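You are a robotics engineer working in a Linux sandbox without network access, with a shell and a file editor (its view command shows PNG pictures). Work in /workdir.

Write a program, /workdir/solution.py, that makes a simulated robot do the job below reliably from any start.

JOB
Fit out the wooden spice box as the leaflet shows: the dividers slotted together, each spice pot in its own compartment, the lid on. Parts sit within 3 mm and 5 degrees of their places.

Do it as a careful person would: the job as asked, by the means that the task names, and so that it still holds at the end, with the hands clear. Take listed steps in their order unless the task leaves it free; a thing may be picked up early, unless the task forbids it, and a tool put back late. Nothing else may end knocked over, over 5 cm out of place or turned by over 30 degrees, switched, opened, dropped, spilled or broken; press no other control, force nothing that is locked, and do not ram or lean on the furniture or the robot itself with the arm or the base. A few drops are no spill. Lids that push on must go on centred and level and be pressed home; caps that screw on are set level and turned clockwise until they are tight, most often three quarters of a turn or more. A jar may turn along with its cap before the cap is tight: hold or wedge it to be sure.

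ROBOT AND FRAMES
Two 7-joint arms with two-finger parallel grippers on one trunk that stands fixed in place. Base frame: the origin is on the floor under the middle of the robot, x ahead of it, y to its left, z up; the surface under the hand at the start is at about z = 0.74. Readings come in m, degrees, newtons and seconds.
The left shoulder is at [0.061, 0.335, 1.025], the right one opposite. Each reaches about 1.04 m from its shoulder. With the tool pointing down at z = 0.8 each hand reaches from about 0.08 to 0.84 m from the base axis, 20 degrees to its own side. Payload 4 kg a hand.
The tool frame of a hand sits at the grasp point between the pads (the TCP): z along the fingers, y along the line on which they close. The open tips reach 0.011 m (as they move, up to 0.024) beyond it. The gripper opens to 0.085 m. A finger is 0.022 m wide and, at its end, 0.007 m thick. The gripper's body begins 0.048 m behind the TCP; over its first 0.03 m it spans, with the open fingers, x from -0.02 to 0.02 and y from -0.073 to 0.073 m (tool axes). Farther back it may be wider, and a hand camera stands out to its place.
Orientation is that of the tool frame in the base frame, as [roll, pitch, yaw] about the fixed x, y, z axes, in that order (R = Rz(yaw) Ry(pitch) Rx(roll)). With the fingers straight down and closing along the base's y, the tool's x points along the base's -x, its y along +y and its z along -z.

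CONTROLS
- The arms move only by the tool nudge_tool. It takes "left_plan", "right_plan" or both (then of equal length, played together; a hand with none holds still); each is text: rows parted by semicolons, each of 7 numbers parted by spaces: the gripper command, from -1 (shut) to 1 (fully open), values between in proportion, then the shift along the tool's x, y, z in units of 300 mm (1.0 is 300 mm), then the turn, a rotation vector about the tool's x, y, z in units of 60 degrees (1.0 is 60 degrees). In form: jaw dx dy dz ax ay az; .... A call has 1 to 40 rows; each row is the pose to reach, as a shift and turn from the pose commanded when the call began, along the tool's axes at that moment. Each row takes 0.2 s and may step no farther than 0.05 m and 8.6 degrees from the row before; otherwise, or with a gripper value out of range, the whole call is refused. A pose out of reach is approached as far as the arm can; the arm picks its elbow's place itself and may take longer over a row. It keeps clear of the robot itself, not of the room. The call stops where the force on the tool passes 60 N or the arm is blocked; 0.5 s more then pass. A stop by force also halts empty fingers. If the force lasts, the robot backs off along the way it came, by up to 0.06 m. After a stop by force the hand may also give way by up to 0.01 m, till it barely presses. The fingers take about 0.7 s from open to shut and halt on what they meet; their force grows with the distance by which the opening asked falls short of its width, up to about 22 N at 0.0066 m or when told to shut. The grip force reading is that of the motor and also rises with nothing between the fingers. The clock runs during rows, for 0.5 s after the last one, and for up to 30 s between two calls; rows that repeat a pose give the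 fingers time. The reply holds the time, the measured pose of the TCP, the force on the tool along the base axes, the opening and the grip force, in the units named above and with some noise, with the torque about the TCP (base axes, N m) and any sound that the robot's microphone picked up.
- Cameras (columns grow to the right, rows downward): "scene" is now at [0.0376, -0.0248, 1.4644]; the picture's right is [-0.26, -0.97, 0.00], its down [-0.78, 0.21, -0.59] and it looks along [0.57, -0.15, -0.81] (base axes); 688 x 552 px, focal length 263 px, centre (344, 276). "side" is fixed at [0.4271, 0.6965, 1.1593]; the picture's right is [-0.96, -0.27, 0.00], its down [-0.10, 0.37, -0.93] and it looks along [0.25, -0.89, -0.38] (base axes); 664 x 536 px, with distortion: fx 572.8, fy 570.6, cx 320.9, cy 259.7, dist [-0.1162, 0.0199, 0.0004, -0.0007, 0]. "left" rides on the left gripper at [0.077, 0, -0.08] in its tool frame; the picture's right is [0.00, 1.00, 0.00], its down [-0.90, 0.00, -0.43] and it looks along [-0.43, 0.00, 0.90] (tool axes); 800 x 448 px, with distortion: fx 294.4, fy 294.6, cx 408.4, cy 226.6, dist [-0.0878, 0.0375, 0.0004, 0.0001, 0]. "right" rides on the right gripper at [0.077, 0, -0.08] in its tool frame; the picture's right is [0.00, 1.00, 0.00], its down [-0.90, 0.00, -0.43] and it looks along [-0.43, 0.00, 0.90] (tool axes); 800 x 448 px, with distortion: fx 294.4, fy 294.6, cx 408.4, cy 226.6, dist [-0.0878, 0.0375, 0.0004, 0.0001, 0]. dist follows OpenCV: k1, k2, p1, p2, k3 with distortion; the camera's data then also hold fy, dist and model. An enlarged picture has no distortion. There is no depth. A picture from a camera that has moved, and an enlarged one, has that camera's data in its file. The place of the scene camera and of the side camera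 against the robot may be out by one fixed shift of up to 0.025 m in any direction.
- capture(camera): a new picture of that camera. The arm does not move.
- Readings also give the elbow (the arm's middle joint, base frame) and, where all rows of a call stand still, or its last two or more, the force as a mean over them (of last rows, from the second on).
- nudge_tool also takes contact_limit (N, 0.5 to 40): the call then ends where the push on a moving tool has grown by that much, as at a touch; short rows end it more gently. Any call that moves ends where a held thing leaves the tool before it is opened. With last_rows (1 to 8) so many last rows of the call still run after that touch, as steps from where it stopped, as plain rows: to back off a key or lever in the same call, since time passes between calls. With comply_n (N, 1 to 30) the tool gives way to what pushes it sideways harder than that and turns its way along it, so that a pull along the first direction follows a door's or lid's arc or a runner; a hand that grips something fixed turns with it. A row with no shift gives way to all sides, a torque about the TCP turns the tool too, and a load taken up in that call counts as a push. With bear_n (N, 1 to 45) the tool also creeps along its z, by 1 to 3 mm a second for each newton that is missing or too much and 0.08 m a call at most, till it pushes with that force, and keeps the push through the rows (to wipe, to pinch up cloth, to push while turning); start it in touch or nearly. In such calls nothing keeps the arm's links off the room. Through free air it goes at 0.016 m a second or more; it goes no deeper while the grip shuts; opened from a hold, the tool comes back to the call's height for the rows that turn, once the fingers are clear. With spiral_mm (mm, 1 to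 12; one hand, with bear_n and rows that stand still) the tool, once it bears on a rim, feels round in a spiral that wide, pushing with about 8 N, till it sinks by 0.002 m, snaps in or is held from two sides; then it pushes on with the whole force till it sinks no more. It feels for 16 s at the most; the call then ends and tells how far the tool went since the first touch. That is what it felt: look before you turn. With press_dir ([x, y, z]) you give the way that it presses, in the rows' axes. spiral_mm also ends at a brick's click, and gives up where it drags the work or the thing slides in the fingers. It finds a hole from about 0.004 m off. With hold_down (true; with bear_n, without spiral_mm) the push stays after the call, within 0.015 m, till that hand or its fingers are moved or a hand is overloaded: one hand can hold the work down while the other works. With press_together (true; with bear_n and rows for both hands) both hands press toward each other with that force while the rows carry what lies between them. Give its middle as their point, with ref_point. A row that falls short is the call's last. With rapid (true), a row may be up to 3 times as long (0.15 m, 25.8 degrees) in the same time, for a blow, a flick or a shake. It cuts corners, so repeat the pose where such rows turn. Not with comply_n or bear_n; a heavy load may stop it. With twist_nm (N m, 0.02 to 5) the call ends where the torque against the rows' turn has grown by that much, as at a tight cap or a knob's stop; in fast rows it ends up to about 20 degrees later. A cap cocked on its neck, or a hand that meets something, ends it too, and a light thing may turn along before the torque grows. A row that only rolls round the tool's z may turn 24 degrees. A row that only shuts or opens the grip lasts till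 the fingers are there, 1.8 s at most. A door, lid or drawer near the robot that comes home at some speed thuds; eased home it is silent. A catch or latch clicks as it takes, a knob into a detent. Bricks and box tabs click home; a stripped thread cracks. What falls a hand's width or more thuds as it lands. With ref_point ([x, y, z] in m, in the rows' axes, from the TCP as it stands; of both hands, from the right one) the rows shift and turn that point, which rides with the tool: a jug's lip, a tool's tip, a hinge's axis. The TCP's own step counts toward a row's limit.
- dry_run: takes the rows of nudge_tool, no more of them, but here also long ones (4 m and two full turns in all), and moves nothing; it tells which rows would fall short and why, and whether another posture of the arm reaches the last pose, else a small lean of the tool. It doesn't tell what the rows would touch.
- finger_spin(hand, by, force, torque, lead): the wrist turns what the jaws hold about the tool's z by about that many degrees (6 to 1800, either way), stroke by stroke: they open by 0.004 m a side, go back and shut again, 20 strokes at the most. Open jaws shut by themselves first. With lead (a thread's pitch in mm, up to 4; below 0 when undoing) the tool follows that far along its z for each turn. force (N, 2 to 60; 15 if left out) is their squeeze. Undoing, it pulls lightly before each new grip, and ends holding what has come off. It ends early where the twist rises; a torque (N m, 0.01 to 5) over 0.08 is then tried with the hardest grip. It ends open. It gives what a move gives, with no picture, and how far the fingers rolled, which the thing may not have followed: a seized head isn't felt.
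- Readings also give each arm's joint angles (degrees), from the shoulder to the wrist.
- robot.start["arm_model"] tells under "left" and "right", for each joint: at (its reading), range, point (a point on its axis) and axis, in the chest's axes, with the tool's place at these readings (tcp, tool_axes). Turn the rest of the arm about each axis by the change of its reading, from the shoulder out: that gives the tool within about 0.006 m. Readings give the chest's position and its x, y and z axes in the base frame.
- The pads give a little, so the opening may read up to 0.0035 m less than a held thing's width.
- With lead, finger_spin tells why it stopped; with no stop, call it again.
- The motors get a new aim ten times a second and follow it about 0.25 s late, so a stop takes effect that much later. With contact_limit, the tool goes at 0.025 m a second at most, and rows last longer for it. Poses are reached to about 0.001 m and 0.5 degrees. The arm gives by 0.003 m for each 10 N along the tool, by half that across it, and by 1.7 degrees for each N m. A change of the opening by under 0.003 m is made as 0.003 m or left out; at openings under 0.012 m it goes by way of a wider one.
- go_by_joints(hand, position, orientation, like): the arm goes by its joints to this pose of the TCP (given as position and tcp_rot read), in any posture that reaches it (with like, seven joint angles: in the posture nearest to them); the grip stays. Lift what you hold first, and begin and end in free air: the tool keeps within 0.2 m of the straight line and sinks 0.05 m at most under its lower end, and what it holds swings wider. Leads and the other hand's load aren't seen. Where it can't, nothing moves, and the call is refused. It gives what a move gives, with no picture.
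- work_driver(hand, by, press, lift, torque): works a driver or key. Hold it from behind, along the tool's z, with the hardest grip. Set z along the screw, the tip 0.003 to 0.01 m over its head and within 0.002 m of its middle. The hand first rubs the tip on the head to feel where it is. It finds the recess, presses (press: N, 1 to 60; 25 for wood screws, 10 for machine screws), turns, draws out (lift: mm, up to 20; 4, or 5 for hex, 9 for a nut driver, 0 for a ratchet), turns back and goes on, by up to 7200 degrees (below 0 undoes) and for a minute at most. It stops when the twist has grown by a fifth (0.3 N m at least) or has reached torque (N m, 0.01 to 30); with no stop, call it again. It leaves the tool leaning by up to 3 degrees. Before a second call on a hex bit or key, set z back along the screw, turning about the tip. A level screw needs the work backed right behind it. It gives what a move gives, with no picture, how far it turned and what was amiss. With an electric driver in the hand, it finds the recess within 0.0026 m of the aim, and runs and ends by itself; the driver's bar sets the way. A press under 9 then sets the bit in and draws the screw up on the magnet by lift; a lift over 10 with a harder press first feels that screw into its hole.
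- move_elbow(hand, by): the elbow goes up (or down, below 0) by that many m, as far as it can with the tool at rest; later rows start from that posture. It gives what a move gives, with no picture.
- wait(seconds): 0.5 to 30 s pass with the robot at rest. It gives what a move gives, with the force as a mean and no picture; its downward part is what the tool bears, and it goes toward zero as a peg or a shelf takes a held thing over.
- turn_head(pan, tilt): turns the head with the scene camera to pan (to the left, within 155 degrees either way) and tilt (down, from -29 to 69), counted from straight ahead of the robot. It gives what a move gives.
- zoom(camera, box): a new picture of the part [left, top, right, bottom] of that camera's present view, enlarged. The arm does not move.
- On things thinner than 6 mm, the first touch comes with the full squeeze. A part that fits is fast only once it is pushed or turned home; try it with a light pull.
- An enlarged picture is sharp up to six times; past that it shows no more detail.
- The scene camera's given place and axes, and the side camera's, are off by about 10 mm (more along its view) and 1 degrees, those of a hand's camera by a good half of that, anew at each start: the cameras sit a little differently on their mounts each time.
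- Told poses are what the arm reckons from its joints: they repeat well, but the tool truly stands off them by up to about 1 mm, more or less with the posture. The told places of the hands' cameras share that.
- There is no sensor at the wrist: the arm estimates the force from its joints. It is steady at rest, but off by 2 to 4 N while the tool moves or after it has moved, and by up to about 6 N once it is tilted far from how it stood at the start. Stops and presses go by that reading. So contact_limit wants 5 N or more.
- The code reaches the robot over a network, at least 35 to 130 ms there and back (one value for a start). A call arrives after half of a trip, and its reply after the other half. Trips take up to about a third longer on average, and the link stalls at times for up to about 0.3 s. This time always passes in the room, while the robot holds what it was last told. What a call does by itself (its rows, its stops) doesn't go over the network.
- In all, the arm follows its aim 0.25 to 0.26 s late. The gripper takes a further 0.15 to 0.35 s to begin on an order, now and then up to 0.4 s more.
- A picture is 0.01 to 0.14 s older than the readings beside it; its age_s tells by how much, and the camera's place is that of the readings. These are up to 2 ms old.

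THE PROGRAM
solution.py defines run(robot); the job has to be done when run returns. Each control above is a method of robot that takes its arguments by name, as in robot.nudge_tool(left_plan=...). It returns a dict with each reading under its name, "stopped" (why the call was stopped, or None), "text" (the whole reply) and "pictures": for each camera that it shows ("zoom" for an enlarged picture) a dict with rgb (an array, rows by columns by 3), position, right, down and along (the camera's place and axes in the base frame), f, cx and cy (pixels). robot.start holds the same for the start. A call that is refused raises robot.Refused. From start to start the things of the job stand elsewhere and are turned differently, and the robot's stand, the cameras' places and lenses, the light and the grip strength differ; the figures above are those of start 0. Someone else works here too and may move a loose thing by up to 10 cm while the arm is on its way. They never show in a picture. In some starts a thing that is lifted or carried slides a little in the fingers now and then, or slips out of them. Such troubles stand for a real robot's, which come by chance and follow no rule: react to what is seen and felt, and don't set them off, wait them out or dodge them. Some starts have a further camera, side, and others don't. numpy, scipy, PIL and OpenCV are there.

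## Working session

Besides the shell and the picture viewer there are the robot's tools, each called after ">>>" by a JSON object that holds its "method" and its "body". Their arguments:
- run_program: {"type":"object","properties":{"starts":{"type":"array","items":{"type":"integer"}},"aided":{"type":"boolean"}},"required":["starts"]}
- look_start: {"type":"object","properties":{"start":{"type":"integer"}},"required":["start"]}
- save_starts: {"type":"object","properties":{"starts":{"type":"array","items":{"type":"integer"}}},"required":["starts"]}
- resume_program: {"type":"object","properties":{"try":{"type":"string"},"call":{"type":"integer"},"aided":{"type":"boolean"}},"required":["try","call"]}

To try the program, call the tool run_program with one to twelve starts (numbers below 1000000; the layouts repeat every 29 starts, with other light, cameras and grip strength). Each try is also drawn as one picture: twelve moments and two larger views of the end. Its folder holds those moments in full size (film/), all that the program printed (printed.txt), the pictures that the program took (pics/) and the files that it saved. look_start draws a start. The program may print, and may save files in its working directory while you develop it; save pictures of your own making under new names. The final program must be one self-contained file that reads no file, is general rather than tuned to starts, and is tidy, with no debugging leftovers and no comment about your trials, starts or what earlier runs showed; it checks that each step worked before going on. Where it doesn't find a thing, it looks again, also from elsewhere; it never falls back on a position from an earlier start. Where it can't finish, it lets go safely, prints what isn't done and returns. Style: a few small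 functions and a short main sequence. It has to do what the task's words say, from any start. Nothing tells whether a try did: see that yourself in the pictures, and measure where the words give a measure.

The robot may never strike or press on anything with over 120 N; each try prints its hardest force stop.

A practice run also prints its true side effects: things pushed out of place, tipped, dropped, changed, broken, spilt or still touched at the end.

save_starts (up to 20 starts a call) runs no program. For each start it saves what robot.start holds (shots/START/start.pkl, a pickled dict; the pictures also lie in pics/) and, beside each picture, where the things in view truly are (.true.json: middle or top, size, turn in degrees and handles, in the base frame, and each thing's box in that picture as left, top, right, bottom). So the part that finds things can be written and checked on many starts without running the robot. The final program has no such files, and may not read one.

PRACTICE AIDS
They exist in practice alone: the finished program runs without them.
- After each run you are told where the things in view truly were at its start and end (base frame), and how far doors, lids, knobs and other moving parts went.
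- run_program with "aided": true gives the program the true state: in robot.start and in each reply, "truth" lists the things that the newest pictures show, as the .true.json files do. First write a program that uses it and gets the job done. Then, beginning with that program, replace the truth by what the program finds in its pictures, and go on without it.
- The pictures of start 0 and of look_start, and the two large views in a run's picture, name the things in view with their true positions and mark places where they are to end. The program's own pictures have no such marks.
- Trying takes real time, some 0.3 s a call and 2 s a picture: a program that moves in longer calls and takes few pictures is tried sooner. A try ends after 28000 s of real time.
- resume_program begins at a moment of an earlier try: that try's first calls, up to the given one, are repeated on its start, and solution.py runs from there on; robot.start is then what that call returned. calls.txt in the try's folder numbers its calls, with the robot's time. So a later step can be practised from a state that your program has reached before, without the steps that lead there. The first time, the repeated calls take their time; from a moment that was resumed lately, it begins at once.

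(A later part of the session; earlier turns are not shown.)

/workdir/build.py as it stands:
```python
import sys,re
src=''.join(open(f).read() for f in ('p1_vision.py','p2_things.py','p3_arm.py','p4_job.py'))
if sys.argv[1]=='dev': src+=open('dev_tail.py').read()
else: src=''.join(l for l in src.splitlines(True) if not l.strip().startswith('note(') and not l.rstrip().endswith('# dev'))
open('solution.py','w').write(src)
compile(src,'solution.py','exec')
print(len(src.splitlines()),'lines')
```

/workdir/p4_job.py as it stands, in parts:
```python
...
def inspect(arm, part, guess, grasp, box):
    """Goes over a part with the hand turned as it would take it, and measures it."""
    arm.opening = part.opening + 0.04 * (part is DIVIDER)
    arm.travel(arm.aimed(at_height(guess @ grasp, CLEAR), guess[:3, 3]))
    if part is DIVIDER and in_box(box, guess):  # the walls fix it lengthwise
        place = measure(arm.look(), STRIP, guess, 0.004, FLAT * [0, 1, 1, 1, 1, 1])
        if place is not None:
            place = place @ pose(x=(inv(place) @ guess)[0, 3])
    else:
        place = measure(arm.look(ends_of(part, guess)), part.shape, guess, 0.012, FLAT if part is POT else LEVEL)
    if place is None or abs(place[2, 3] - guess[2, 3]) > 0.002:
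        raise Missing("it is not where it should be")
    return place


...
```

```bash
cd /workdir && sed -i 's/0.004, FLAT \* \[0, 1, 1, 1, 1, 1\])/0.004)/' p4_job.py && python3 build.py dev && python3 t_plan.py | cut -c1-260
```

```text
809 lines
 0  Lslott(0.52,0.19) c1.8/17.7 h-89>3 l26; Lslott(0.55,0.19) c2.7/39.2 h-89>-87 l39; Lslott(0.59,0.19) c1.8/17.7 h-89>3 l26; Lslott(0.62,0.19) c2.7/39.3 h-89>-87 l39; Lcoria(0.46,-0.44) c0.6/0.9 h-59>-42 l34; Lmusta(0.66,-0.24) c0.0/0.0 h-41>-37 l26; Lglaze(0
 1  Lslott(0.55,0.31) c1.9/49.2 h-83>-91 l26; Lslott(0.55,0.31) c1.9/46.1 h-83>-91 l26; Lslott(0.62,0.32) c1.9/60.1 h-83>-91 l26; Lslott(0.62,0.32) c1.9/57.1 h-83>-91 l26; Lcumin(0.36,-0.21) c0.1/0.9 h-53>-31 l26; Lmace (0.46,0.08) c0.0/0.0 h-31>-31 l26; Lglaz
 2  Lslott(0.42,0.17) c2.2/12.0 h-102>-1 l26; Lslott(0.42,0.17) c2.2/12.0 h-102>-1 l26; Lslott(0.49,0.16) c2.2/12.1 h-102>-1 l26; Lslott(0.49,0.16) c2.1/12.1 h-102>-1 l26; Lchill(0.44,-0.31) c0.0/0.4 h-52>-41 l26; Lsalt (0.36,-0.42) c0.0/1.8 h-64>-46 l26; Lcum
 3  Lturme(0.33,-0.16) c0.1/0.8 h-55>-30 l26; Lsalt (0.56,-0.36) c0.4/0.5 h-52>-35 l31; Lmusta(0.71,-0.14) c0.0/0.0 h-38>-35 l26; Lcumin(0.43,-0.24) c0.0/0.4 h-51>-30 l26; Lrock (0.80,-0.03) c0.0/0.0 h-26>-30 l26; Lmace (0.45,-0.04) c0.0/0.0 h-43>-40 l26; Lgla
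 4  Lturme(0.60,-0.28) c0.0/0.0 h-44>-32 l26; Lcoria(0.75,-0.09) c0.0/0.0 h-32>-37 l26; Lsalt (0.45,-0.29) c0.0/0.3 h-52>-37 l26; Lmusta(0.65,-0.19) c0.0/0.0 h-44>-42 l26; Lmace (0.43,-0.41) c0.1/1.4 h-61>-47 l27; Lglaze(0.87,0.22) c0.1/12.0 h-22>-27 l26;
 5  Lchill(0.71,-0.17) c0.0/0.0 h-36>-29 l26; Lcoria(0.45,-0.14) c0.0/0.0 h-49>-34 l26; Lsalt (0.52,-0.30) c0.0/0.0 h-48>-34 l26; Lcumin(0.64,-0.20) c0.0/0.0 h-37>-29 l26; Lglaze(0.84,0.27) c0.1/13.5 h-20>-14 l26;
 6  Lslott(0.46,0.28) c3.3/4.4 h-120>0 l26; Lslott(0.46,0.28) c3.3/4.4 h-120>0 l26; Lslott(0.49,0.26) c2.6/14.0 h-120>-90 l26; Lslott(0.49,0.26) c2.6/7.1 h-120>-90 l26; Lslott(0.52,0.25) c3.2/4.4 h-120>0 l26; Lslott(0.52,0.25) c3.1/4.4 h-120>0 l26; Lslott(0.55
 7  Lchill(0.73,-0.14) c0.0/0.0 h-32>-29 l26; Lcoria(0.38,-0.15) c0.0/0.5 h-54>-39 l26; Lsalt (0.36,-0.32) c0.1/1.3 h-58>-39 l26; Lcumin(0.61,-0.22) c0.0/0.0 h-41>-29 l26; Lrock (0.38,-0.24) c0.0/0.9 h-58>-39 l26; Lmace (0.41,-0.04) c0.0/0.0 h-44>-39 l26; Lgla
 8  Lslott(0.54,0.32) c1.8/20.2 h-84>-2 l26; Lslott(0.57,0.32) c1.9/53.5 h-84>-92 l26; Lslott(0.57,0.32) c1.9/45.8 h-84>-92 l26; Lslott(0.60,0.32) c1.8/24.6 h-84>-2 l26; Lslott(0.64,0.33) c1.9/64.3 h-84>-92 l26; Lslott(0.64,0.33) c1.9/56.7 h-84>-92 l26; Lturme
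 9  Lslott(0.46,0.30) c1.8/41.3 h-76>-95 l26; Lslott(0.46,0.30) c1.8/32.5 h-76>-95 l26; Lslott(0.53,0.32) c1.8/47.8 h-76>-95 l26; Lslott(0.53,0.32) c1.8/39.1 h-76>-95 l26; Lcoria(0.36,-0.26) c0.0/0.9 h-55>-40 l26; Lmusta(0.55,-0.19) c0.0/0.0 h-43>-40 l26; Lroc
10  Lslott(0.49,0.23) c2.3/13.3 h-99>4 l26; Lslott(0.49,0.23) c2.3/13.3 h-99>4 l26; Lslott(0.53,0.22) c1.9/26.6 h-99>-86 l26; Lslott(0.53,0.22) c1.8/16.3 h-99>-86 l26; Lslott(0.56,0.22) c2.3/13.3 h-99>4 l26; Lslott(0.56,0.22) c2.2/13.4 h-99>4 l26; Lslott(0.60,
11  Lslott(0.53,0.21) c4.3/50.4 h-71>-95 l43; Lslott(0.59,0.23) c4.4/59.7 h-71>-95 l43; Lchill(0.45,-0.40) c0.1/1.0 h-61>-35 l27; Lmusta(0.42,-0.20) c0.0/0.4 h-52>-40 l26; Lglaze(0.84,0.22) c0.0/7.9 h-16>-20 l26;
12  Lslott(0.46,0.25) c2.9/7.3 h-113>-1 l26; Lslott(0.46,0.25) c2.9/7.4 h-113>-1 l26; Lslott(0.49,0.24) c2.3/10.2 h-113>-91 l26; Lslott(0.49,0.24) c2.2/10.3 h-113>-91 l26; Lslott(0.52,0.22) c2.8/7.4 h-113>-1 l26; Lslott(0.52,0.22) c2.8/7.4 h-113>-1 l26; Lslott
13  Lslott(0.43,0.26) c2.9/7.3 h-113>-1 l26; Lslott(0.43,0.26) c2.9/7.3 h-113>-1 l26; Lslott(0.46,0.25) c2.4/19.8 h-113>-91 l26; Lslott(0.46,0.25) c2.3/10.1 h-113>-91 l26; Lslott(0.49,0.23) c2.8/7.4 h-113>-1 l26; Lslott(0.49,0.23) c2.7/7.4 h-113>-1 l26; Lslott
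14  Lcoria(0.40,0.01) c0.0/0.0 h-43>-30 l26; Lmusta(0.43,-0.17) c0.0/0.2 h-50>-35 l26; Lcumin(0.44,-0.26) c0.1/0.5 h-51>-30 l26; Lmace (0.54,-0.37) c0.3/0.5 h-52>-40 l30; Lglaze(0.81,0.34) c0.1/18.0 h-13>-15 l26;
15  Lsalt (0.60,-0.26) c0.0/0.0 h-45>-31 l26; Lmusta(0.50,-0.41) c0.5/0.7 h-56>-36 l33; Lmace (0.37,-0.18) c0.0/0.6 h-57>-41 l26; Lglaze(0.88,0.32) c0.0/26.7 h-10>-16 l26;
16  Lslott(0.41,0.23) c2.4/11.5 h-103>0 l26; Lslott(0.41,0.23) c2.4/11.5 h-103>0 l26; Lslott(0.44,0.22) c2.0/21.4 h-103>-90 l26; Lslott(0.44,0.22) c2.0/14.5 h-103>-90 l26; Lslott(0.47,0.21) c2.4/11.6 h-103>0 l26; Lslott(0.47,0.21) c2.3/11.6 h-103>0 l26; Lslott
17  Rslott(0.44,0.30) c1.8/3.8 h54>7 l26; Rslott(0.44,0.30) c1.8/3.8 h54>7 l26; Lslott(0.47,0.28) c2.8/16.7 h-126>-83 l26; Lslott(0.47,0.28) c2.8/5.8 h-126>-83 l26; Rslott(0.49,0.26) c1.8/3.7 h54>7 l26; Rslott(0.49,0.26) c1.8/3.6 h54>7 l26; Lslott(0.52,0.24) c
18  Lsalt (0.57,-0.26) c0.0/0.0 h-48>-41 l26; Lmusta(0.71,-0.17) c0.0/0.0 h-41>-46 l26; Lcumin(0.43,-0.25) c0.0/0.5 h-55>-41 l26; Lmace (0.43,-0.39) c0.0/1.3 h-61>-51 l26; Lglaze(0.78,0.20) c0.2/1.1 h-30>-21 l26;
19  Lturme(0.37,-0.21) c0.0/0.8 h-55>-39 l26; Lcarda(0.43,-0.44) c0.4/1.3 h-62>-39 l31; Lcumin(0.55,-0.33) c0.0/0.1 h-49>-39 l26; Lmace (0.56,-0.25) c0.0/0.0 h-49>-49 l26; Lglaze(0.81,0.22) c0.1/4.6 h-29>-24 l26;
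20  Lslott(0.35,0.20) c6.7/12.4 h-85>0 l26; Lslott(0.35,0.20) c6.7/12.4 h-85>0 l26; Lchill(0.40,-0.26) c0.0/0.7 h-53>-35 l26; Lcarda(0.41,-0.40) c0.1/1.5 h-58>-35 l26; Lmusta(0.49,-0.26) c0.0/0.0 h-49>-40 l26; Lglaze(0.77,0.25) c0.0/1.2 h-7>-30 l26;
21  Lslott(0.59,0.24) c1.9/59.4 h-69>-90 l32; Lslott(0.65,0.27) c1.9/70.5 h-69>-90 l32; Lcoria(0.50,-0.00) c0.0/0.0 h-38>-35 l26; Lglaze(0.91,0.26) c0.6/24.2 h-16>5 l30;
22  Lslott(0.50,0.30) c2.8/9.8 h-107>4 l26; Lslott(0.50,0.30) c2.8/9.8 h-107>4 l26; Lslott(0.53,0.29) c2.4/37.0 h-107>-86 l26; Lslott(0.53,0.29) c2.3/26.5 h-107>-86 l26; Lslott(0.56,0.28) c2.7/9.9 h-107>4 l26; Lslott(0.56,0.28) c2.7/9.9 h-107>4 l26; Lslott(0.5
23  Lmusta(0.48,-0.30) c0.0/0.1 h-54>-46 l26; Lglaze(0.87,0.21) c0.1/12.2 h-23>-31 l26;
24  Lturme(0.60,-0.23) c0.0/0.0 h-43>-29 l26; Lcoria(0.45,-0.21) c0.0/0.2 h-53>-39 l26; Lmusta(0.37,-0.06) c0.0/0.1 h-48>-39 l26; Lcumin(0.35,-0.23) c0.0/1.1 h-57>-39 l26; Lrock (0.50,-0.33) c0.0/0.1 h-54>-44 l26; Lglaze(0.76,0.25) c0.2/1.4 h-27>-14 l26;
25  Lslott(0.49,0.32) c2.8/9.8 h-107>0 l26; Lslott(0.49,0.32) c2.8/9.8 h-107>0 l26; Lslott(0.52,0.31) c2.5/33.5 h-107>-90 l26; Lslott(0.52,0.31) c2.5/23.7 h-107>-90 l26; Lslott(0.55,0.30) c2.7/9.9 h-107>0 l26; Lslott(0.55,0.30) c2.7/9.9 h-107>0 l26; Lslott(0.5
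26  Lslott(0.54,0.27) c2.2/56.0 h-77>-89 l31; Lslott(0.61,0.29) c2.2/67.5 h-77>-89 l31; Lturme(0.52,-0.08) c0.0/0.1 h-38>-24 l26; Lsalt (0.41,-0.12) c0.0/0.2 h-49>-29 l26; Lmusta(0.51,0.08) c0.0/0.0 h-27>-29 l26; Lrock (0.48,-0.27) c0.0/0.1 h-48>-34 l26; Lglaz
27  Lslott(0.41,0.30) c2.7/11.5 h-103>0 l26; Lslott(0.41,0.30) c2.6/11.5 h-103>0 l26; Lslott(0.44,0.29) c2.3/27.7 h-103>-90 l26; Lslott(0.44,0.29) c2.3/18.4 h-103>-90 l26; Lslott(0.47,0.28) c2.6/11.6 h-103>0 l26; Lslott(0.47,0.28) c2.5/11.6 h-103>0 l26; Lslott
28  Lturme(0.61,-0.27) c0.0/0.0 h-42>-29 l26; Lcoria(0.38,-0.08) c0.0/0.1 h-51>-39 l26; Lcarda(0.35,-0.19) c0.1/0.9 h-53>-34 l26; Lsalt (0.43,-0.39) c0.0/1.2 h-58>-39 l26; Lmace (0.51,-0.28) c0.0/0.0 h-53>-44 l26; Lglaze(0.76,0.25) c0.0/1.1 h-12>-24 l26;
```

>>> {"method": "run_program", "body": {"starts": [11,20,0,16,23,28,8,14,26,17,21,6], "aided": true}}

```text
start 11: the program ran to its end; ended at 683 s after 515 calls; force stops 0; side effects: none; picture: runs/012_start11/film.png
truly, at the start (base frame, m): spice box middle [0.696, -0.028, 0.774], turned -95.0 degrees; slotted divider middle [0.493, 0.195, 0.77], turned -71.0 degrees; slotted divider middle [0.526, 0.206, 0.77], turned -71.0 degrees; slotted divider middle [0.558, 0.217, 0.77], turned -71.0 degrees; slotted divider middle [0.59, 0.229, 0.77], turned -71.0 degrees; turmeric pot middle [0.63, -0.357, 0.765], turned 167.0 degrees; chilli pot middle [0.452, -0.404, 0.765], turned -106.0 degrees; coriander pot middle [0.537, -0.203, 0.765], turned 2.0 degrees; cardamom pot middle [0.784, -0.309, 0.765], turned -144.0 degrees; salt pot middle [0.639, -0.265, 0.765], turned -67.0 degrees; mustard pot middle [0.416, -0.204, 0.765], turned -47.0 degrees; cumin pot middle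 [0.497, -0.103, 0.765], turned 130.0 degrees; rock salt pot middle [0.75, -0.22, 0.765], turned 37.0 degrees; mace pot middle [0.883, -0.388, 0.765], turned 67.0 degrees; glazed lid middle [0.84, 0.217, 0.758], turned -91.0 degrees; divider rest middle [0.542, 0.212, 0.752], turned -71.0 degrees
truly, at the end (base frame, m): spice box middle [0.696, -0.028, 0.774], turned -95.0 degrees; slotted divider middle [0.694, -0.061, 0.768], turned -5.0 degrees; slotted divider middle [0.73, -0.031, 0.768], turned -95.0 degrees; slotted divider middle [0.7, 0.005, 0.768], turned -5.0 degrees; slotted divider middle [0.664, -0.025, 0.768], turned -95.0 degrees; turmeric pot middle [0.769, 0.032, 0.774], turned -179.0 degrees; chilli pot middle [0.762, -0.032, 0.774], turned -61.0 degrees; coriander pot middle [0.756, -0.1, 0.774], turned 2.0 degrees; cardamom pot middle [0.703, 0.038, 0.774], turned -129.0 degrees; salt pot middle [0.697, -0.028, 0.774], turned -57.0 degrees; mustard pot middle [0.691, -0.094, 0.774], turned -21.0 degrees; cumin pot middle [0.637, 0.044, 0.774], turned 135.0 degrees; rock salt pot middle [0.632, -0.023, 0.774], turned 48.0 degrees; mace pot middle [0.625, -0.087, 0.774], turned 86.0 degrees; glazed lid middle [0.697, -0.029, 0.82], turned -95.0 degrees; green mould lid middle [0.55, 0.44, 0.75], turned -90.0 degrees
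48 divider with its slots up: it slid in the fingers
514 The spice box is fitted out.
calls 515 robot s 683.2 real s 572

start 20: the program crashed; ended at 538 s after 396 calls; force stops 0; side effects: none; picture: runs/012_start20/film.png
truly, at the start (base frame, m): spice box middle [0.589, -0.026, 0.774], turned -90.0 degrees; slotted divider middle [0.355, 0.199, 0.77], turned -85.0 degrees; slotted divider middle [0.389, 0.201, 0.77], turned -85.0 degrees; slotted divider middle [0.423, 0.204, 0.77], turned -85.0 degrees; slotted divider middle [0.457, 0.207, 0.77], turned -85.0 degrees; turmeric pot middle [0.67, -0.308, 0.765], turned -177.0 degrees; chilli pot middle [0.402, -0.261, 0.765], turned 72.0 degrees; coriander pot middle [0.514, -0.177, 0.765], turned -93.0 degrees; cardamom pot middle [0.411, -0.403, 0.765], turned -28.0 degrees; salt pot middle [0.6, -0.388, 0.765], turned 55.0 degrees; mustard pot middle [0.495, -0.261, 0.765], turned 176.0 degrees; cumin pot middle [0.686, -0.223, 0.765], turned -92.0 degrees; rock salt pot middle [0.708, -0.455, 0.765], turned 91.0 degrees; mace pot middle [0.364, 0.037, 0.765], turned 117.0 degrees; glazed lid middle [0.768, 0.252, 0.758], turned 23.0 degrees; divider rest middle [0.406, 0.203, 0.752], turned -85.0 degrees
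truly, at the end (base frame, m): spice box middle [0.589, -0.026, 0.774], turned -90.0 degrees; slotted divider middle [0.59, -0.059, 0.768], turned 0.0 degrees; slotted divider middle [0.622, -0.026, 0.768], turned -90.0 degrees; slotted divider middle [0.59, 0.008, 0.768], turned 0.0 degrees; slotted divider middle [0.557, -0.025, 0.768], turned -90.0 degrees; turmeric pot middle [0.656, 0.04, 0.774], turned -141.0 degrees; chilli pot middle [0.656, -0.025, 0.774], turned 116.0 degrees; coriander pot middle [0.655, -0.092, 0.774], turned -94.0 degrees; cardamom pot middle [0.591, 0.041, 0.774], turned 36.0 degrees; salt pot middle [0.6, -0.388, 0.765], turned 55.0 degrees; mustard pot middle [0.495, -0.261, 0.765], turned 176.0 degrees; cumin pot middle [0.686, -0.223, 0.765], turned -92.0 degrees; rock salt pot middle [0.708, -0.455, 0.765], turned 91.0 degrees; mace pot middle [0.364, 0.037, 0.765], turned 117.0 degrees; glazed lid middle [0.768, 0.252, 0.758], turned 23.0 degrees; green mould lid middle [0.5, 0.44, 0.75], turned -90.0 degrees
178 turmeric: it has moved
293 salt: it is not where it should be
307 salt: it is not where it should be
321 salt: it is not where it should be
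335 salt: it is not where it should be
349 salt: it is not where it should be
363 salt: it is not where it should be
377 salt: it is not where it should be
384 salt: the right arm stopped: stopped in row 5 (right hand): the arm was blocked (upper arm on something outside); the commanded pose is now the measured one
385 salt: the right arm stopped: stopped in row 7 (right hand): the arm was blocked (upper arm on something outside); the commanded pose is now the measured one
386 salt: the right arm stopped: stopped in row 2 (right hand): the arm was blocked (upper arm on something outside); the commanded pose is now the measured one
388 salt: it is not where it should be
395 salt: the right arm stopped: stopped in row 4 (right hand): the arm was blocked (upper arm on something outside); the commanded pose is now the measured one
395 Not finished: the salt is not in its place
calls 396 robot s 538.4 real s 443
Traceback (most recent call last):
  File "solution.py", line 805, in run
    _run(robot)
    ~~~~^^^^^^^
  File "solution.py", line 801, in _run
    _main(Proxy(robot))
    ~~~~~^^^^^^^^^^^^^^
  File "solution.py", line 741, in run
    bench.right.park()
    ~~~~~~~~~~~~~~~~^^
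  File "solution.py", line 369, in park
    self.travel(self.home)
    ~~~~~~~~~~~^^^^^^^^^^^
  File "solution.py", line 365, in travel
    self.move(goal)
    ~~~~~~~~~^^^^^^
  File "solution.py", line 336, in move
    raise Trouble(f"the {self.side} arm stopped: {stopped}")
<run_path>.Trouble: the right arm stopped: stopped in row 2 (right hand): the arm was blocked (upper arm on something outside); the commanded pose is now the measured one

start 0: the program crashed; ended at 768 s after 591 calls; force stops 0; side effects: none; picture: runs/012_start0/film.png
truly, at the start (base frame, m): spice box middle [0.702, -0.076, 0.774], turned -87.0 degrees; slotted divider middle [0.519, 0.191, 0.77], turned -89.0 degrees; slotted divider middle [0.553, 0.192, 0.77], turned -89.0 degrees; slotted divider middle [0.587, 0.192, 0.77], turned -89.0 degrees; slotted divider middle [0.621, 0.193, 0.77], turned -89.0 degrees; turmeric pot middle [0.671, -0.496, 0.765], turned -29.0 degrees; chilli pot middle [0.796, -0.31, 0.765], turned 17.0 degrees; coriander pot middle [0.459, -0.44, 0.765], turned -89.0 degrees; cardamom pot middle [0.723, -0.41, 0.765], turned 80.0 degrees; salt pot middle [0.622, -0.339, 0.765], turned -52.0 degrees; mustard pot middle [0.656, -0.244, 0.765], turned 29.0 degrees; cumin pot middle [0.49, -0.04, 0.765], turned -83.0 degrees; rock salt pot middle [0.477, -0.159, 0.765], turned 159.0 degrees; mace pot middle [0.583, -0.482, 0.765], turned 131.0 degrees; glazed lid middle [0.865, 0.191, 0.758], turned -97.0 degrees; divider rest middle [0.57, 0.192, 0.752], turned -89.0 degrees
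truly, at the end (base frame, m): spice box middle [0.703, -0.076, 0.774], turned -87.0 degrees; slotted divider middle [0.704, -0.108, 0.768], turned 3.0 degrees; slotted divider middle [0.735, -0.073, 0.768], turned -88.0 degrees; slotted divider middle [0.701, -0.042, 0.768], turned 3.0 degrees; slotted divider middle [0.669, -0.077, 0.768], turned -88.0 degrees; turmeric pot middle [0.767, -0.007, 0.774], turned 3.0 degrees; chilli pot middle [0.769, -0.072, 0.774], turned 30.0 degrees; coriander pot middle [0.772, -0.138, 0.774], turned -44.0 degrees; cardamom pot middle [0.701, -0.009, 0.774], turned 103.0 degrees; salt pot middle [0.704, -0.076, 0.774], turned -35.0 degrees; mustard pot middle [0.706, -0.14, 0.774], turned 38.0 degrees; cumin pot middle [0.634, -0.012, 0.774], turned -85.0 degrees; rock salt pot middle [0.638, -0.077, 0.774], turned 157.0 degrees; mace pot middle [0.641, -0.144, 0.774], turned 164.0 degrees; glazed lid middle [0.865, 0.191, 0.758], turned -97.0 degrees; green mould lid middle [0.6, 0.39, 0.75], turned -90.0 degrees
59 divider with its slots up: it slid in the fingers
145 divider with its slots down: it slid in the fingers
232 turmeric: the right arm stopped: stopped in row 7 (right hand): the held thing left the tool; the commanded pose is now the measured one
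234 turmeric: it is not where it should be
312 coriander: the right arm stopped: stopped in row 6 (right hand): the held thing left the tool; the commanded pose is now the measured one
314 coriander: it is not where it should be
385 salt: it is not where it should be
399 salt: it is not where it should be
413 salt: it is not where it should be
427 salt: it is not where it should be
541 salt: it is not where it should be
555 salt: it is not where it should be
591 lid: the right arm stopped: stopped in row 9 (right hand): the arm was blocked (upper arm on something outside); the commanded pose is now the measured one
calls 591 robot s 768.3 real s 640
Traceback (most recent call last):
  File "solution.py", line 805, in run
    _run(robot)
    ~~~~^^^^^^^
  File "solution.py", line 801, in _run
    _main(Proxy(robot))
    ~~~~~^^^^^^^^^^^^^^
  File "solution.py", line 736, in run
    bench.install(*LID_STEP)
    ~~~~~~~~~~~~~^^^^^^^^^^^
  File "solution.py", line 718, in install
    self.seen.insert(0, (name, place))
                               ^^^^^
UnboundLocalError: cannot access local variable 'place' where it is not associated with a value

start 16: the program crashed; ended at 356 s after 286 calls; force stops 0; side effects: none; picture: runs/012_start16/film.png
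truly, at the start (base frame, m): spice box middle [0.59, -0.03, 0.774], turned -90.0 degrees; slotted divider middle [0.406, 0.227, 0.77], turned -103.0 degrees; slotted divider middle [0.439, 0.22, 0.77], turned -103.0 degrees; slotted divider middle [0.472, 0.212, 0.77], turned -103.0 degrees; slotted divider middle [0.505, 0.205, 0.77], turned -103.0 degrees; turmeric pot middle [0.801, -0.391, 0.765], turned -18.0 degrees; chilli pot middle [0.31, -0.214, 0.765], turned 66.0 degrees; coriander pot middle [0.396, -0.283, 0.765], turned -100.0 degrees; cardamom pot middle [0.471, -0.47, 0.765], turned 97.0 degrees; salt pot middle [0.583, -0.283, 0.765], turned 123.0 degrees; mustard pot middle [0.502, -0.19, 0.765], turned -25.0 degrees; cumin pot middle [0.671, -0.475, 0.765], turned -3.0 degrees; rock salt pot middle [0.706, -0.188, 0.765], turned 7.0 degrees; mace pot middle [0.411, -0.02, 0.765], turned -58.0 degrees; glazed lid middle [0.771, 0.26, 0.758], turned -94.0 degrees; divider rest middle [0.455, 0.216, 0.752], turned -103.0 degrees
truly, at the end (base frame, m): spice box middle [0.59, -0.03, 0.774], turned -90.0 degrees; slotted divider middle [0.591, 0.003, 0.768], turned 0.0 degrees; slotted divider middle [0.557, -0.03, 0.768], turned -90.0 degrees; slotted divider middle [0.59, -0.063, 0.768], turned 0.0 degrees; slotted divider middle [0.623, -0.03, 0.768], turned -90.0 degrees; turmeric pot middle [0.753, -0.158, 0.764], turned 132.0 degrees; chilli pot middle [0.31, -0.214, 0.765], turned 66.0 degrees; coriander pot middle [0.396, -0.283, 0.765], turned -100.0 degrees; cardamom pot middle [0.471, -0.47, 0.765], turned 97.0 degrees; salt pot middle [0.583, -0.283, 0.765], turned 123.0 degrees; mustard pot middle [0.502, -0.19, 0.765], turned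 -25.0 degrees; cumin pot middle [0.671, -0.475, 0.765], turned -3.0 degrees; rock salt pot middle [0.7, -0.19, 0.765], turned 9.0 degrees; mace pot middle [0.411, -0.02, 0.765], turned -58.0 degrees; glazed lid middle [0.771, 0.26, 0.758], turned -94.0 degrees; green mould lid middle [0.5, 0.44, 0.75], turned -90.0 degrees
179 turmeric: the right arm stopped: stopped in row 9 (right hand): the held thing left the tool; the commanded pose is now the measured one
181 turmeric: it is not where it should be
193 turmeric: it is not to be seen
205 turmeric: it is not to be seen
217 turmeric: it is not to be seen
229 turmeric: it is not to be seen
241 turmeric: it is not to be seen
253 turmeric: it is not to be seen
265 turmeric: it is not to be seen
277 turmeric: it is not to be seen
284 turmeric: the right arm stopped: stopped in row 5 (right hand): the arm was blocked (upper arm on something outside); the commanded pose is now the measured one
285 turmeric: the right arm stopped: stopped in row 7 (right hand): the arm was blocked (upper arm on something outside); the commanded pose is now the measured one
285 Not finished: the turmeric is not in its place
calls 286 robot s 355.8 real s 308
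Traceback (most recent call last):
  File "solution.py", line 805, in run
    _run(robot)
    ~~~~^^^^^^^
  File "solution.py", line 801, in _run
    _main(Proxy(robot))
    ~~~~~^^^^^^^^^^^^^^
  File "solution.py", line 741, in run
    bench.right.park()
    ~~~~~~~~~~~~~~~~^^
  File "solution.py", line 369, in park
    self.travel(self.home)
    ~~~~~~~~~~~^^^^^^^^^^^
  File "solution.py", line 365, in travel
    self.move(goal)
    ~~~~~~~~~^^^^^^
  File "solution.py", line 336, in move
    raise Trouble(f"the {self.side} arm stopped: {stopped}")
<run_path>.Trouble: the right arm stopped: stopped in row 6 (right hand): the arm was blocked; the commanded pose is now the measured one

start 23: the program crashed; ended at 495 s after 394 calls; force stops 0; side effects: none; picture: runs/012_start23/film.png
truly, at the start (base frame, m): spice box middle [0.565, -0.086, 0.774], turned 4.0 degrees; slotted divider middle [0.561, 0.153, 0.77], turned -60.0 degrees; slotted divider middle [0.59, 0.17, 0.77], turned -60.0 degrees; slotted divider middle [0.62, 0.187, 0.77], turned -60.0 degrees; slotted divider middle [0.649, 0.204, 0.77], turned -60.0 degrees; turmeric pot middle [0.746, -0.469, 0.765], turned 73.0 degrees; chilli pot middle [0.497, -0.469, 0.765], turned -168.0 degrees; coriander pot middle [0.734, -0.164, 0.765], turned -170.0 degrees; cardamom pot middle [0.736, -0.3, 0.765], turned -69.0 degrees; salt pot middle [0.615, -0.335, 0.765], turned 28.0 degrees; mustard pot middle [0.478, -0.301, 0.765], turned -14.0 degrees; cumin pot middle [0.873, -0.469, 0.765], turned 40.0 degrees; rock salt pot middle [0.752, -0.064, 0.765], turned 145.0 degrees; mace pot middle [0.724, -0.378, 0.765], turned 86.0 degrees; glazed lid middle [0.871, 0.21,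 0.758], turned -78.0 degrees; divider rest middle [0.605, 0.178, 0.752], turned -60.0 degrees
truly, at the end (base frame, m): spice box middle [0.565, -0.086, 0.774], turned 4.0 degrees; slotted divider middle [0.567, -0.119, 0.768], turned 4.0 degrees; slotted divider middle [0.598, -0.084, 0.768], turned -86.0 degrees; slotted divider middle [0.564, -0.053, 0.768], turned 4.0 degrees; slotted divider middle [0.532, -0.089, 0.768], turned -86.0 degrees; turmeric pot middle [0.628, -0.015, 0.774], turned 107.0 degrees; chilli pot middle [0.632, -0.082, 0.774], turned -129.0 degrees; coriander pot middle [0.635, -0.147, 0.774], turned -167.0 degrees; cardamom pot middle [0.562, -0.019, 0.774], turned -50.0 degrees; salt pot middle [0.565, -0.086, 0.774], turned 47.0 degrees; mustard pot middle [0.478, -0.301, 0.765], turned -14.0 degrees; cumin pot middle [0.873, -0.469, 0.765], turned 40.0 degrees; rock salt pot middle [0.752, -0.064, 0.765], turned 145.0 degrees; mace pot middle [0.724, -0.378, 0.765], turned 86.0 degrees; glazed lid middle [0.871, 0.21, 0.758], turned -78.0 degrees; green mould lid middle [0.6, 0.39, 0.75], turned -90.0 degrees
265 salt: it is not where it should be
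279 salt: it is not where it should be
293 salt: it is not where it should be
307 salt: it is not where it should be
321 salt: it is not where it should be
335 salt: it is not where it should be
349 salt: it is not where it should be
363 salt: it is not where it should be
377 salt: it is not where it should be
384 salt: the right arm stopped: stopped in row 5 (right hand): the arm was blocked (upper arm on something outside); the commanded pose is now the measured one
386 salt: it is not where it should be
393 salt: the right arm stopped: stopped in row 5 (right hand): the arm was blocked (upper arm on something outside); the commanded pose is now the measured one
393 Not finished: the salt is not in its place
calls 394 robot s 495.1 real s 420
Traceback (most recent call last):
  File "solution.py", line 805, in run
    _run(robot)
    ~~~~^^^^^^^
  File "solution.py", line 801, in _run
    _main(Proxy(robot))
    ~~~~~^^^^^^^^^^^^^^
  File "solution.py", line 741, in run
    bench.right.park()
    ~~~~~~~~~~~~~~~~^^
  File "solution.py", line 369, in park
    self.travel(self.home)
    ~~~~~~~~~~~^^^^^^^^^^^
  File "solution.py", line 365, in travel
    self.move(goal)
    ~~~~~~~~~^^^^^^
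  File "solution.py", line 336, in move
    raise Trouble(f"the {self.side} arm stopped: {stopped}")
<run_path>.Trouble: the right arm stopped: stopped in row 3 (right hand): the arm was blocked (upper arm on something outside); the commanded pose is now the measured one

start 28: the program ran to its end; ended at 250 s after 161 calls; force stops 0; side effects: none; picture: runs/012_start28/film.png
truly, at the start (base frame, m): spice box middle [0.607, -0.005, 0.774], turned 91.0 degrees; slotted divider middle [0.466, 0.256, 0.77], turned -78.0 degrees; slotted divider middle [0.499, 0.263, 0.77], turned -78.0 degrees; slotted divider middle [0.533, 0.271, 0.77], turned -78.0 degrees; slotted divider middle [0.566, 0.278, 0.77], turned -78.0 degrees; turmeric pot middle [0.606, -0.269, 0.765], turned 3.0 degrees; chilli pot middle [0.814, -0.385, 0.765], turned -56.0 degrees; coriander pot middle [0.384, -0.083, 0.765], turned -71.0 degrees; cardamom pot middle [0.348, -0.191, 0.765], turned 132.0 degrees; salt pot middle [0.433, -0.386, 0.765], turned -28.0 degrees; mustard pot middle [0.537, -0.192, 0.765], turned -107.0 degrees; cumin pot middle [0.718, -0.275, 0.765], turned 97.0 degrees; rock salt pot middle [0.55, -0.448, 0.765], turned -172.0 degrees; mace pot middle [0.507, -0.275, 0.765], turned -158.0 degrees; glazed lid middle [0.762, 0.25, 0.758], turned 13.0 degrees; divider rest middle [0.516, 0.267, 0.752], turned -78.0 degrees
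truly, at the end (base frame, m): spice box middle [0.607, -0.005, 0.774], turned 91.0 degrees; slotted divider middle [0.466, 0.256, 0.77], turned -78.0 degrees; slotted divider middle [0.64, -0.004, 0.768], turned -89.0 degrees; slotted divider middle [0.533, 0.271, 0.77], turned -78.0 degrees; slotted divider middle [0.574, -0.005, 0.768], turned -89.0 degrees; turmeric pot middle [0.606, -0.269, 0.765], turned 3.0 degrees; chilli pot middle [0.814, -0.385, 0.765], turned -56.0 degrees; coriander pot middle [0.384, -0.083, 0.765], turned -71.0 degrees; cardamom pot middle [0.348, -0.191, 0.765], turned 132.0 degrees; salt pot middle [0.433, -0.386, 0.765], turned -28.0 degrees; mustard pot middle [0.537, -0.192, 0.765], turned -107.0 degrees; cumin pot middle [0.718, -0.275, 0.765], turned 97.0 degrees; rock salt pot middle [0.55, -0.448, 0.765], turned -172.0 degrees; mace pot middle [0.507, -0.275, 0.765], turned -158.0 degrees; glazed lid middle [0.762, 0.25, 0.758], turned 13.0 degrees; green mould lid middle [0.5, 0.44, 0.75], turned -90.0 degrees
94 divider with its slots up: it is not where it should be
100 divider with its slots up: it is not to be seen
106 divider with its slots up: it is not to be seen
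112 divider with its slots up: it is not to be seen
118 divider with its slots up: it is not to be seen
124 divider with its slots up: it is not to be seen
130 divider with its slots up: it is not to be seen
136 divider with its slots up: it is not to be seen
142 divider with its slots up: it is not to be seen
148 divider with its slots up: it is not to be seen
154 divider with its slots up: it is not to be seen
160 divider with its slots up: it is not to be seen
160 Not finished: the divider with its slots up is not in its place
calls 161 robot s 250.0 real s 224

start 8: the program ran to its end; ended at 523 s after 414 calls; force stops 0; side effects: none; picture: runs/012_start8/film.png
truly, at the start (base frame, m): spice box middle [0.656, 0.022, 0.774], turned -92.0 degrees; slotted divider middle [0.537, 0.315, 0.77], turned -84.0 degrees; slotted divider middle [0.57, 0.318, 0.77], turned -84.0 degrees; slotted divider middle [0.604, 0.322, 0.77], turned -84.0 degrees; slotted divider middle [0.638, 0.325, 0.77], turned -84.0 degrees; turmeric pot middle [0.406, -0.098, 0.765], turned 159.0 degrees; chilli pot middle [0.915, -0.322, 0.765], turned -93.0 degrees; coriander pot middle [0.474, 0.067, 0.765], turned -59.0 degrees; cardamom pot middle [0.727, -0.332, 0.765], turned -1.0 degrees; salt pot middle [0.633, -0.333, 0.765], turned -125.0 degrees; mustard pot middle [0.634, -0.138, 0.765], turned -73.0 degrees; cumin pot middle [0.745, -0.156, 0.765], turned -154.0 degrees; rock salt pot middle [0.75, -0.242, 0.765], turned 111.0 degrees; mace pot middle [0.469, -0.234, 0.765], turned -118.0 degrees; glazed lid middle [0.822, 0.306, 0.758], turned -87.0 degrees; divider rest middle [0.587, 0.32, 0.752], turned -84.0 degrees
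truly, at the end (base frame, m): spice box middle [0.656, 0.022, 0.774], turned -92.0 degrees; slotted divider middle [0.656, -0.011, 0.768], turned -2.0 degrees; slotted divider middle [0.689, 0.021, 0.768], turned -92.0 degrees; slotted divider middle [0.657, 0.055, 0.768], turned -2.0 degrees; slotted divider middle [0.623, 0.023, 0.768], turned -92.0 degrees; turmeric pot middle [0.725, 0.086, 0.774], turned 168.0 degrees; chilli pot middle [0.722, 0.02, 0.774], turned -79.0 degrees; coriander pot middle [0.721, -0.045, 0.774], turned -70.0 degrees; cardamom pot middle [0.659, 0.089, 0.774], turned 18.0 degrees; salt pot middle [0.656, 0.022, 0.774], turned -106.0 degrees; mustard pot middle [0.634, -0.138, 0.765], turned -73.0 degrees; cumin pot middle [0.745, -0.156, 0.765], turned -154.0 degrees; rock salt pot middle [0.75, -0.242, 0.765], turned 111.0 degrees; mace pot middle [0.469, -0.234, 0.765], turned -118.0 degrees; glazed lid middle [0.822, 0.306, 0.758], turned -87.0 degrees; divider rest middle [0.587, 0.32, 0.752], turned -84.0 degrees
242 salt: it is not where it should be
273 salt: it is not where it should be
287 salt: it is not where it should be
301 salt: it is not where it should be
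315 salt: it is not where it should be
329 salt: it is not where it should be
343 salt: it is not where it should be
357 salt: it is not where it should be
371 salt: it is not where it should be
385 salt: it is not where it should be
399 salt: it is not where it should be
413 salt: it is not where it should be
413 Not finished: the salt is not in its place
calls 414 robot s 522.5 real s 447

start 14: the program ran to its end; ended at 662 s after 488 calls; force stops 0; side effects: none; picture: runs/012_start14/film.png
truly, at the start (base frame, m): spice box middle [0.662, 0.044, 0.774], turned -90.0 degrees; slotted divider middle [0.46, 0.267, 0.77], turned -57.0 degrees; slotted divider middle [0.489, 0.286, 0.77], turned -57.0 degrees; slotted divider middle [0.517, 0.304, 0.77], turned -57.0 degrees; slotted divider middle [0.545, 0.323, 0.77], turned -57.0 degrees; turmeric pot middle [0.775, -0.405, 0.765], turned 149.0 degrees; chilli pot middle [0.707, -0.257, 0.765], turned -95.0 degrees; coriander pot middle [0.4, 0.011, 0.765], turned 7.0 degrees; cardamom pot middle [0.592, -0.277, 0.765], turned -32.0 degrees; salt pot middle [0.63, -0.376, 0.765], turned -170.0 degrees; mustard pot middle [0.426, -0.166, 0.765], turned 30.0 degrees; cumin pot middle [0.439, -0.26, 0.765], turned -101.0 degrees; rock salt pot middle [0.752, -0.137, 0.765], turned -177.0 degrees; mace pot middle [0.541, -0.369, 0.765], turned -127.0 degrees; glazed lid middle [0.807, 0.339, 0.758], turned -88.0 degrees; divider rest middle [0.503, 0.295, 0.752], turned -57.0 degrees
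truly, at the end (base frame, m): spice box middle [0.662, 0.044, 0.774], turned -90.0 degrees; slotted divider middle [0.662, 0.011, 0.768], turned 0.0 degrees; slotted divider middle [0.694, 0.044, 0.768], turned -89.0 degrees; slotted divider middle [0.661, 0.077, 0.768], turned 0.0 degrees; slotted divider middle [0.628, 0.044, 0.768], turned -89.0 degrees; turmeric pot middle [0.727, 0.11, 0.774], turned 179.0 degrees; chilli pot middle [0.728, 0.044, 0.774], turned -80.0 degrees; coriander pot middle [0.729, -0.02, 0.774], turned -6.0 degrees; cardamom pot middle [0.663, 0.11, 0.774], turned -17.0 degrees; salt pot middle [0.662, 0.044, 0.774], turned -145.0 degrees; mustard pot middle [0.663, -0.021, 0.774], turned 46.0 degrees; cumin pot middle [0.596, 0.111, 0.774], turned -56.0 degrees; rock salt pot middle [0.596, 0.045, 0.774], turned -166.0 degrees; mace pot middle [0.597, -0.021, 0.774], turned -101.0 degrees; glazed lid middle [0.662, 0.043, 0.82], turned -90.0 degrees; divider rest middle [0.501, 0.293, 0.752], turned -56.0 degrees
150 divider with its slots down: it slid in the fingers
284 salt: it is not where it should be
298 salt: it is not where it should be
328 salt: it is not where it should be
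487 The spice box is fitted out.
calls 488 robot s 661.6 real s 552

start 26: the program crashed; ended at 500 s after 396 calls; force stops 0; side effects: none; picture: runs/012_start26/film.png
truly, at the start (base frame, m): spice box middle [0.707, 0.035, 0.774], turned 1.0 degrees; slotted divider middle [0.507, 0.265, 0.77], turned -77.0 degrees; slotted divider middle [0.54, 0.273, 0.77], turned -77.0 degrees; slotted divider middle [0.573, 0.28, 0.77], turned -77.0 degrees; slotted divider middle [0.606, 0.288, 0.77], turned -77.0 degrees; turmeric pot middle [0.522, -0.076, 0.765], turned -28.0 degrees; chilli pot middle [0.805, -0.237, 0.765], turned 15.0 degrees; coriander pot middle [0.77, -0.16, 0.765], turned 89.0 degrees; cardamom pot middle [0.705, -0.372, 0.765], turned 72.0 degrees; salt pot middle [0.41, -0.124, 0.765], turned -29.0 degrees; mustard pot middle [0.506, 0.082, 0.765], turned 128.0 degrees; cumin pot middle [0.681, -0.223, 0.765], turned -70.0 degrees; rock salt pot middle [0.478, -0.271, 0.765], turned -28.0 degrees; mace pot middle [0.598, -0.308, 0.765], turned 82.0 degrees; glazed lid middle [0.877, 0.282, 0.758], turned 173.0 degrees; divider rest middle [0.556, 0.277, 0.752], turned -77.0 degrees
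truly, at the end (base frame, m): spice box middle [0.707, 0.035, 0.774], turned 1.0 degrees; slotted divider middle [0.708, 0.001, 0.768], turned 1.0 degrees; slotted divider middle [0.74, 0.036, 0.768], turned -89.0 degrees; slotted divider middle [0.707, 0.068, 0.768], turned 1.0 degrees; slotted divider middle [0.674, 0.034, 0.768], turned -89.0 degrees; turmeric pot middle [0.771, 0.103, 0.774], turned -17.0 degrees; chilli pot middle [0.773, 0.038, 0.774], turned 26.0 degrees; coriander pot middle [0.775, -0.028, 0.774], turned 96.0 degrees; cardamom pot middle [0.706, 0.102, 0.774], turned 99.0 degrees; salt pot middle [0.41, -0.124, 0.765], turned -29.0 degrees; mustard pot middle [0.506, 0.082, 0.765], turned 128.0 degrees; cumin pot middle [0.681, -0.223, 0.765], turned -70.0 degrees; rock salt pot middle [0.478, -0.271, 0.765], turned -28.0 degrees; mace pot middle [0.598, -0.308, 0.765], turned 82.0 degrees; glazed lid middle [0.877, 0.282, 0.758], turned 173.0 degrees; divider rest middle [0.557, 0.277, 0.752], turned -77.0 degrees
158 divider with its slots down: it does not go home
286 salt: it is not where it should be
300 salt: it is not where it should be
314 salt: it is not where it should be
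328 salt: it is not where it should be
342 salt: it is not where it should be
356 salt: it is not where it should be
370 salt: it is not where it should be
381 salt: the right arm stopped: stopped in row 3 (right hand): the arm was blocked; the commanded pose is now the measured one
383 salt: it is not where it should be
388 salt: the right arm stopped: stopped in row 6 (right hand): the arm was blocked (upper arm on something outside); the commanded pose is now the measured one
390 salt: it is not where it should be
395 salt: the right arm stopped: stopped in row 6 (right hand): the arm was blocked (upper arm on something outside); the commanded pose is now the measured one
395 Not finished: the salt is not in its place
calls 396 robot s 500.2 real s 446
Traceback (most recent call last):
  File "solution.py", line 805, in run
    _run(robot)
    ~~~~^^^^^^^
  File "solution.py", line 801, in _run
    _main(Proxy(robot))
    ~~~~~^^^^^^^^^^^^^^
  File "solution.py", line 741, in run
    bench.right.park()
    ~~~~~~~~~~~~~~~~^^
  File "solution.py", line 369, in park
    self.travel(self.home)
    ~~~~~~~~~~~^^^^^^^^^^^
  File "solution.py", line 365, in travel
    self.move(goal)
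    ~~~~~~~~~^^^^^^
  File "solution.py", line 336, in move
    raise Trouble(f"the {self.side} arm stopped: {stopped}")
<run_path>.Trouble: the right arm stopped: stopped in row 2 (right hand): the arm was blocked (upper arm on something outside); the commanded pose is now the measured one

start 17: the program ran to its end; ended at 495 s after 392 calls; force stops 0; side effects: none; picture: runs/012_start17/film.png
truly, at the start (base frame, m): spice box middle [0.635, -0.021, 0.774], turned -83.0 degrees; slotted divider middle [0.439, 0.305, 0.77], turned -126.0 degrees; slotted divider middle [0.466, 0.285, 0.77], turned -126.0 degrees; slotted divider middle [0.493, 0.264, 0.77], turned -126.0 degrees; slotted divider middle [0.521, 0.244, 0.77], turned -126.0 degrees; turmeric pot middle [0.628, -0.351, 0.765], turned 122.0 degrees; chilli pot middle [0.713, -0.418, 0.765], turned 177.0 degrees; coriander pot middle [0.528, -0.214, 0.765], turned 73.0 degrees; cardamom pot middle [0.729, -0.273, 0.765], turned -57.0 degrees; salt pot middle [0.51, -0.393, 0.765], turned 62.0 degrees; mustard pot middle [0.801, 0.049, 0.765], turned -92.0 degrees; cumin pot middle [0.4, -0.027, 0.765], turned 11.0 degrees; rock salt pot middle [0.611, -0.212, 0.765], turned 179.0 degrees; mace pot middle [0.371, -0.209, 0.765], turned 98.0 degrees; glazed lid middle [0.838, 0.298, 0.758], turned -104.0 degrees; divider rest middle [0.48, 0.274, 0.752], turned -126.0 degrees
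truly, at the end (base frame, m): spice box middle [0.635, -0.021, 0.774], turned -83.0 degrees; slotted divider middle [0.631, 0.012, 0.768], turned 6.0 degrees; slotted divider middle [0.602, -0.024, 0.768], turned -83.0 degrees; slotted divider middle [0.638, -0.053, 0.768], turned 6.0 degrees; slotted divider middle [0.668, -0.017, 0.768], turned -83.0 degrees; turmeric pot middle [0.693, 0.054, 0.774], turned 144.0 degrees; chilli pot middle [0.701, -0.012, 0.774], turned -157.0 degrees; coriander pot middle [0.708, -0.079, 0.774], turned 75.0 degrees; cardamom pot middle [0.628, 0.045, 0.774], turned -40.0 degrees; salt pot middle [0.635, -0.021, 0.774], turned 98.0 degrees; mustard pot middle [0.801, 0.049, 0.765], turned -92.0 degrees; cumin pot middle [0.4, -0.027, 0.765], turned 11.0 degrees; rock salt pot middle [0.611, -0.212, 0.765], turned 179.0 degrees; mace pot middle [0.371, -0.209, 0.765], turned 98.0 degrees; glazed lid middle [0.838, 0.298, 0.758], turned -104.0 degrees; divider rest middle [0.48, 0.275, 0.752], turned -126.0 degrees
256 salt: it is not where it should be
270 salt: it is not where it should be
284 salt: it is not where it should be
298 salt: it is not where it should be
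312 salt: it is not where it should be
326 salt: it is not where it should be
340 salt: it is not where it should be
354 salt: it is not where it should be
368 salt: it is not where it should be
382 salt: it is not where it should be
389 salt: the right arm stopped: stopped in row 5 (right hand): the arm was blocked (upper arm on something outside); the commanded pose is now the measured one
391 salt: it is not where it should be
391 Not finished: the salt is not in its place
calls 392 robot s 495.1 real s 426

start 21: the program crashed; ended at 578 s after 467 calls; force stops 0; side effects: none; picture: runs/012_start21/film.png
truly, at the start (base frame, m): spice box middle [0.69, -0.03, 0.774], turned -90.0 degrees; slotted divider middle [0.559, 0.23, 0.77], turned -69.0 degrees; slotted divider middle [0.591, 0.242, 0.77], turned -69.0 degrees; slotted divider middle [0.623, 0.254, 0.77], turned -69.0 degrees; slotted divider middle [0.654, 0.267, 0.77], turned -69.0 degrees; turmeric pot middle [0.7, -0.199, 0.765], turned 88.0 degrees; chilli pot middle [0.647, -0.384, 0.765], turned -98.0 degrees; coriander pot middle [0.502, -0.002, 0.765], turned 72.0 degrees; cardamom pot middle [0.508, -0.248, 0.765], turned -159.0 degrees; salt pot middle [0.785, -0.216, 0.765], turned -2.0 degrees; mustard pot middle [0.67, -0.299, 0.765], turned 37.0 degrees; cumin pot middle [0.498, -0.111, 0.765], turned 175.0 degrees; rock salt pot middle [0.781, -0.303, 0.765], turned -121.0 degrees; mace pot middle [0.737, -0.45, 0.765], turned -52.0 degrees; glazed lid middle [0.905, 0.262, 0.758], turned 69.0 degrees; divider rest middle [0.607, 0.248, 0.752], turned -69.0 degrees
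truly, at the end (base frame, m): spice box middle [0.69, -0.03, 0.774], turned -90.0 degrees; slotted divider middle [0.691, -0.063, 0.768], turned 0.0 degrees; slotted divider middle [0.724, -0.03, 0.768], turned -90.0 degrees; slotted divider middle [0.691, 0.003, 0.768], turned 0.0 degrees; slotted divider middle [0.657, -0.03, 0.768], turned -90.0 degrees; turmeric pot middle [0.757, 0.036, 0.774], turned 98.0 degrees; chilli pot middle [0.757, -0.031, 0.774], turned -78.0 degrees; coriander pot middle [0.757, -0.095, 0.774], turned 62.0 degrees; cardamom pot middle [0.692, 0.037, 0.774], turned -149.0 degrees; salt pot middle [0.691, -0.031, 0.774], turned 9.0 degrees; mustard pot middle [0.67, -0.299, 0.765], turned 37.0 degrees; cumin pot middle [0.498, -0.111, 0.765], turned 175.0 degrees; rock salt pot middle [0.781, -0.303, 0.765], turned -121.0 degrees; mace pot middle [0.737, -0.45, 0.765], turned -52.0 degrees; glazed lid middle [0.905, 0.262, 0.758], turned 69.0 degrees; green mould lid middle [0.6, 0.44, 0.75], turned -90.0 degrees
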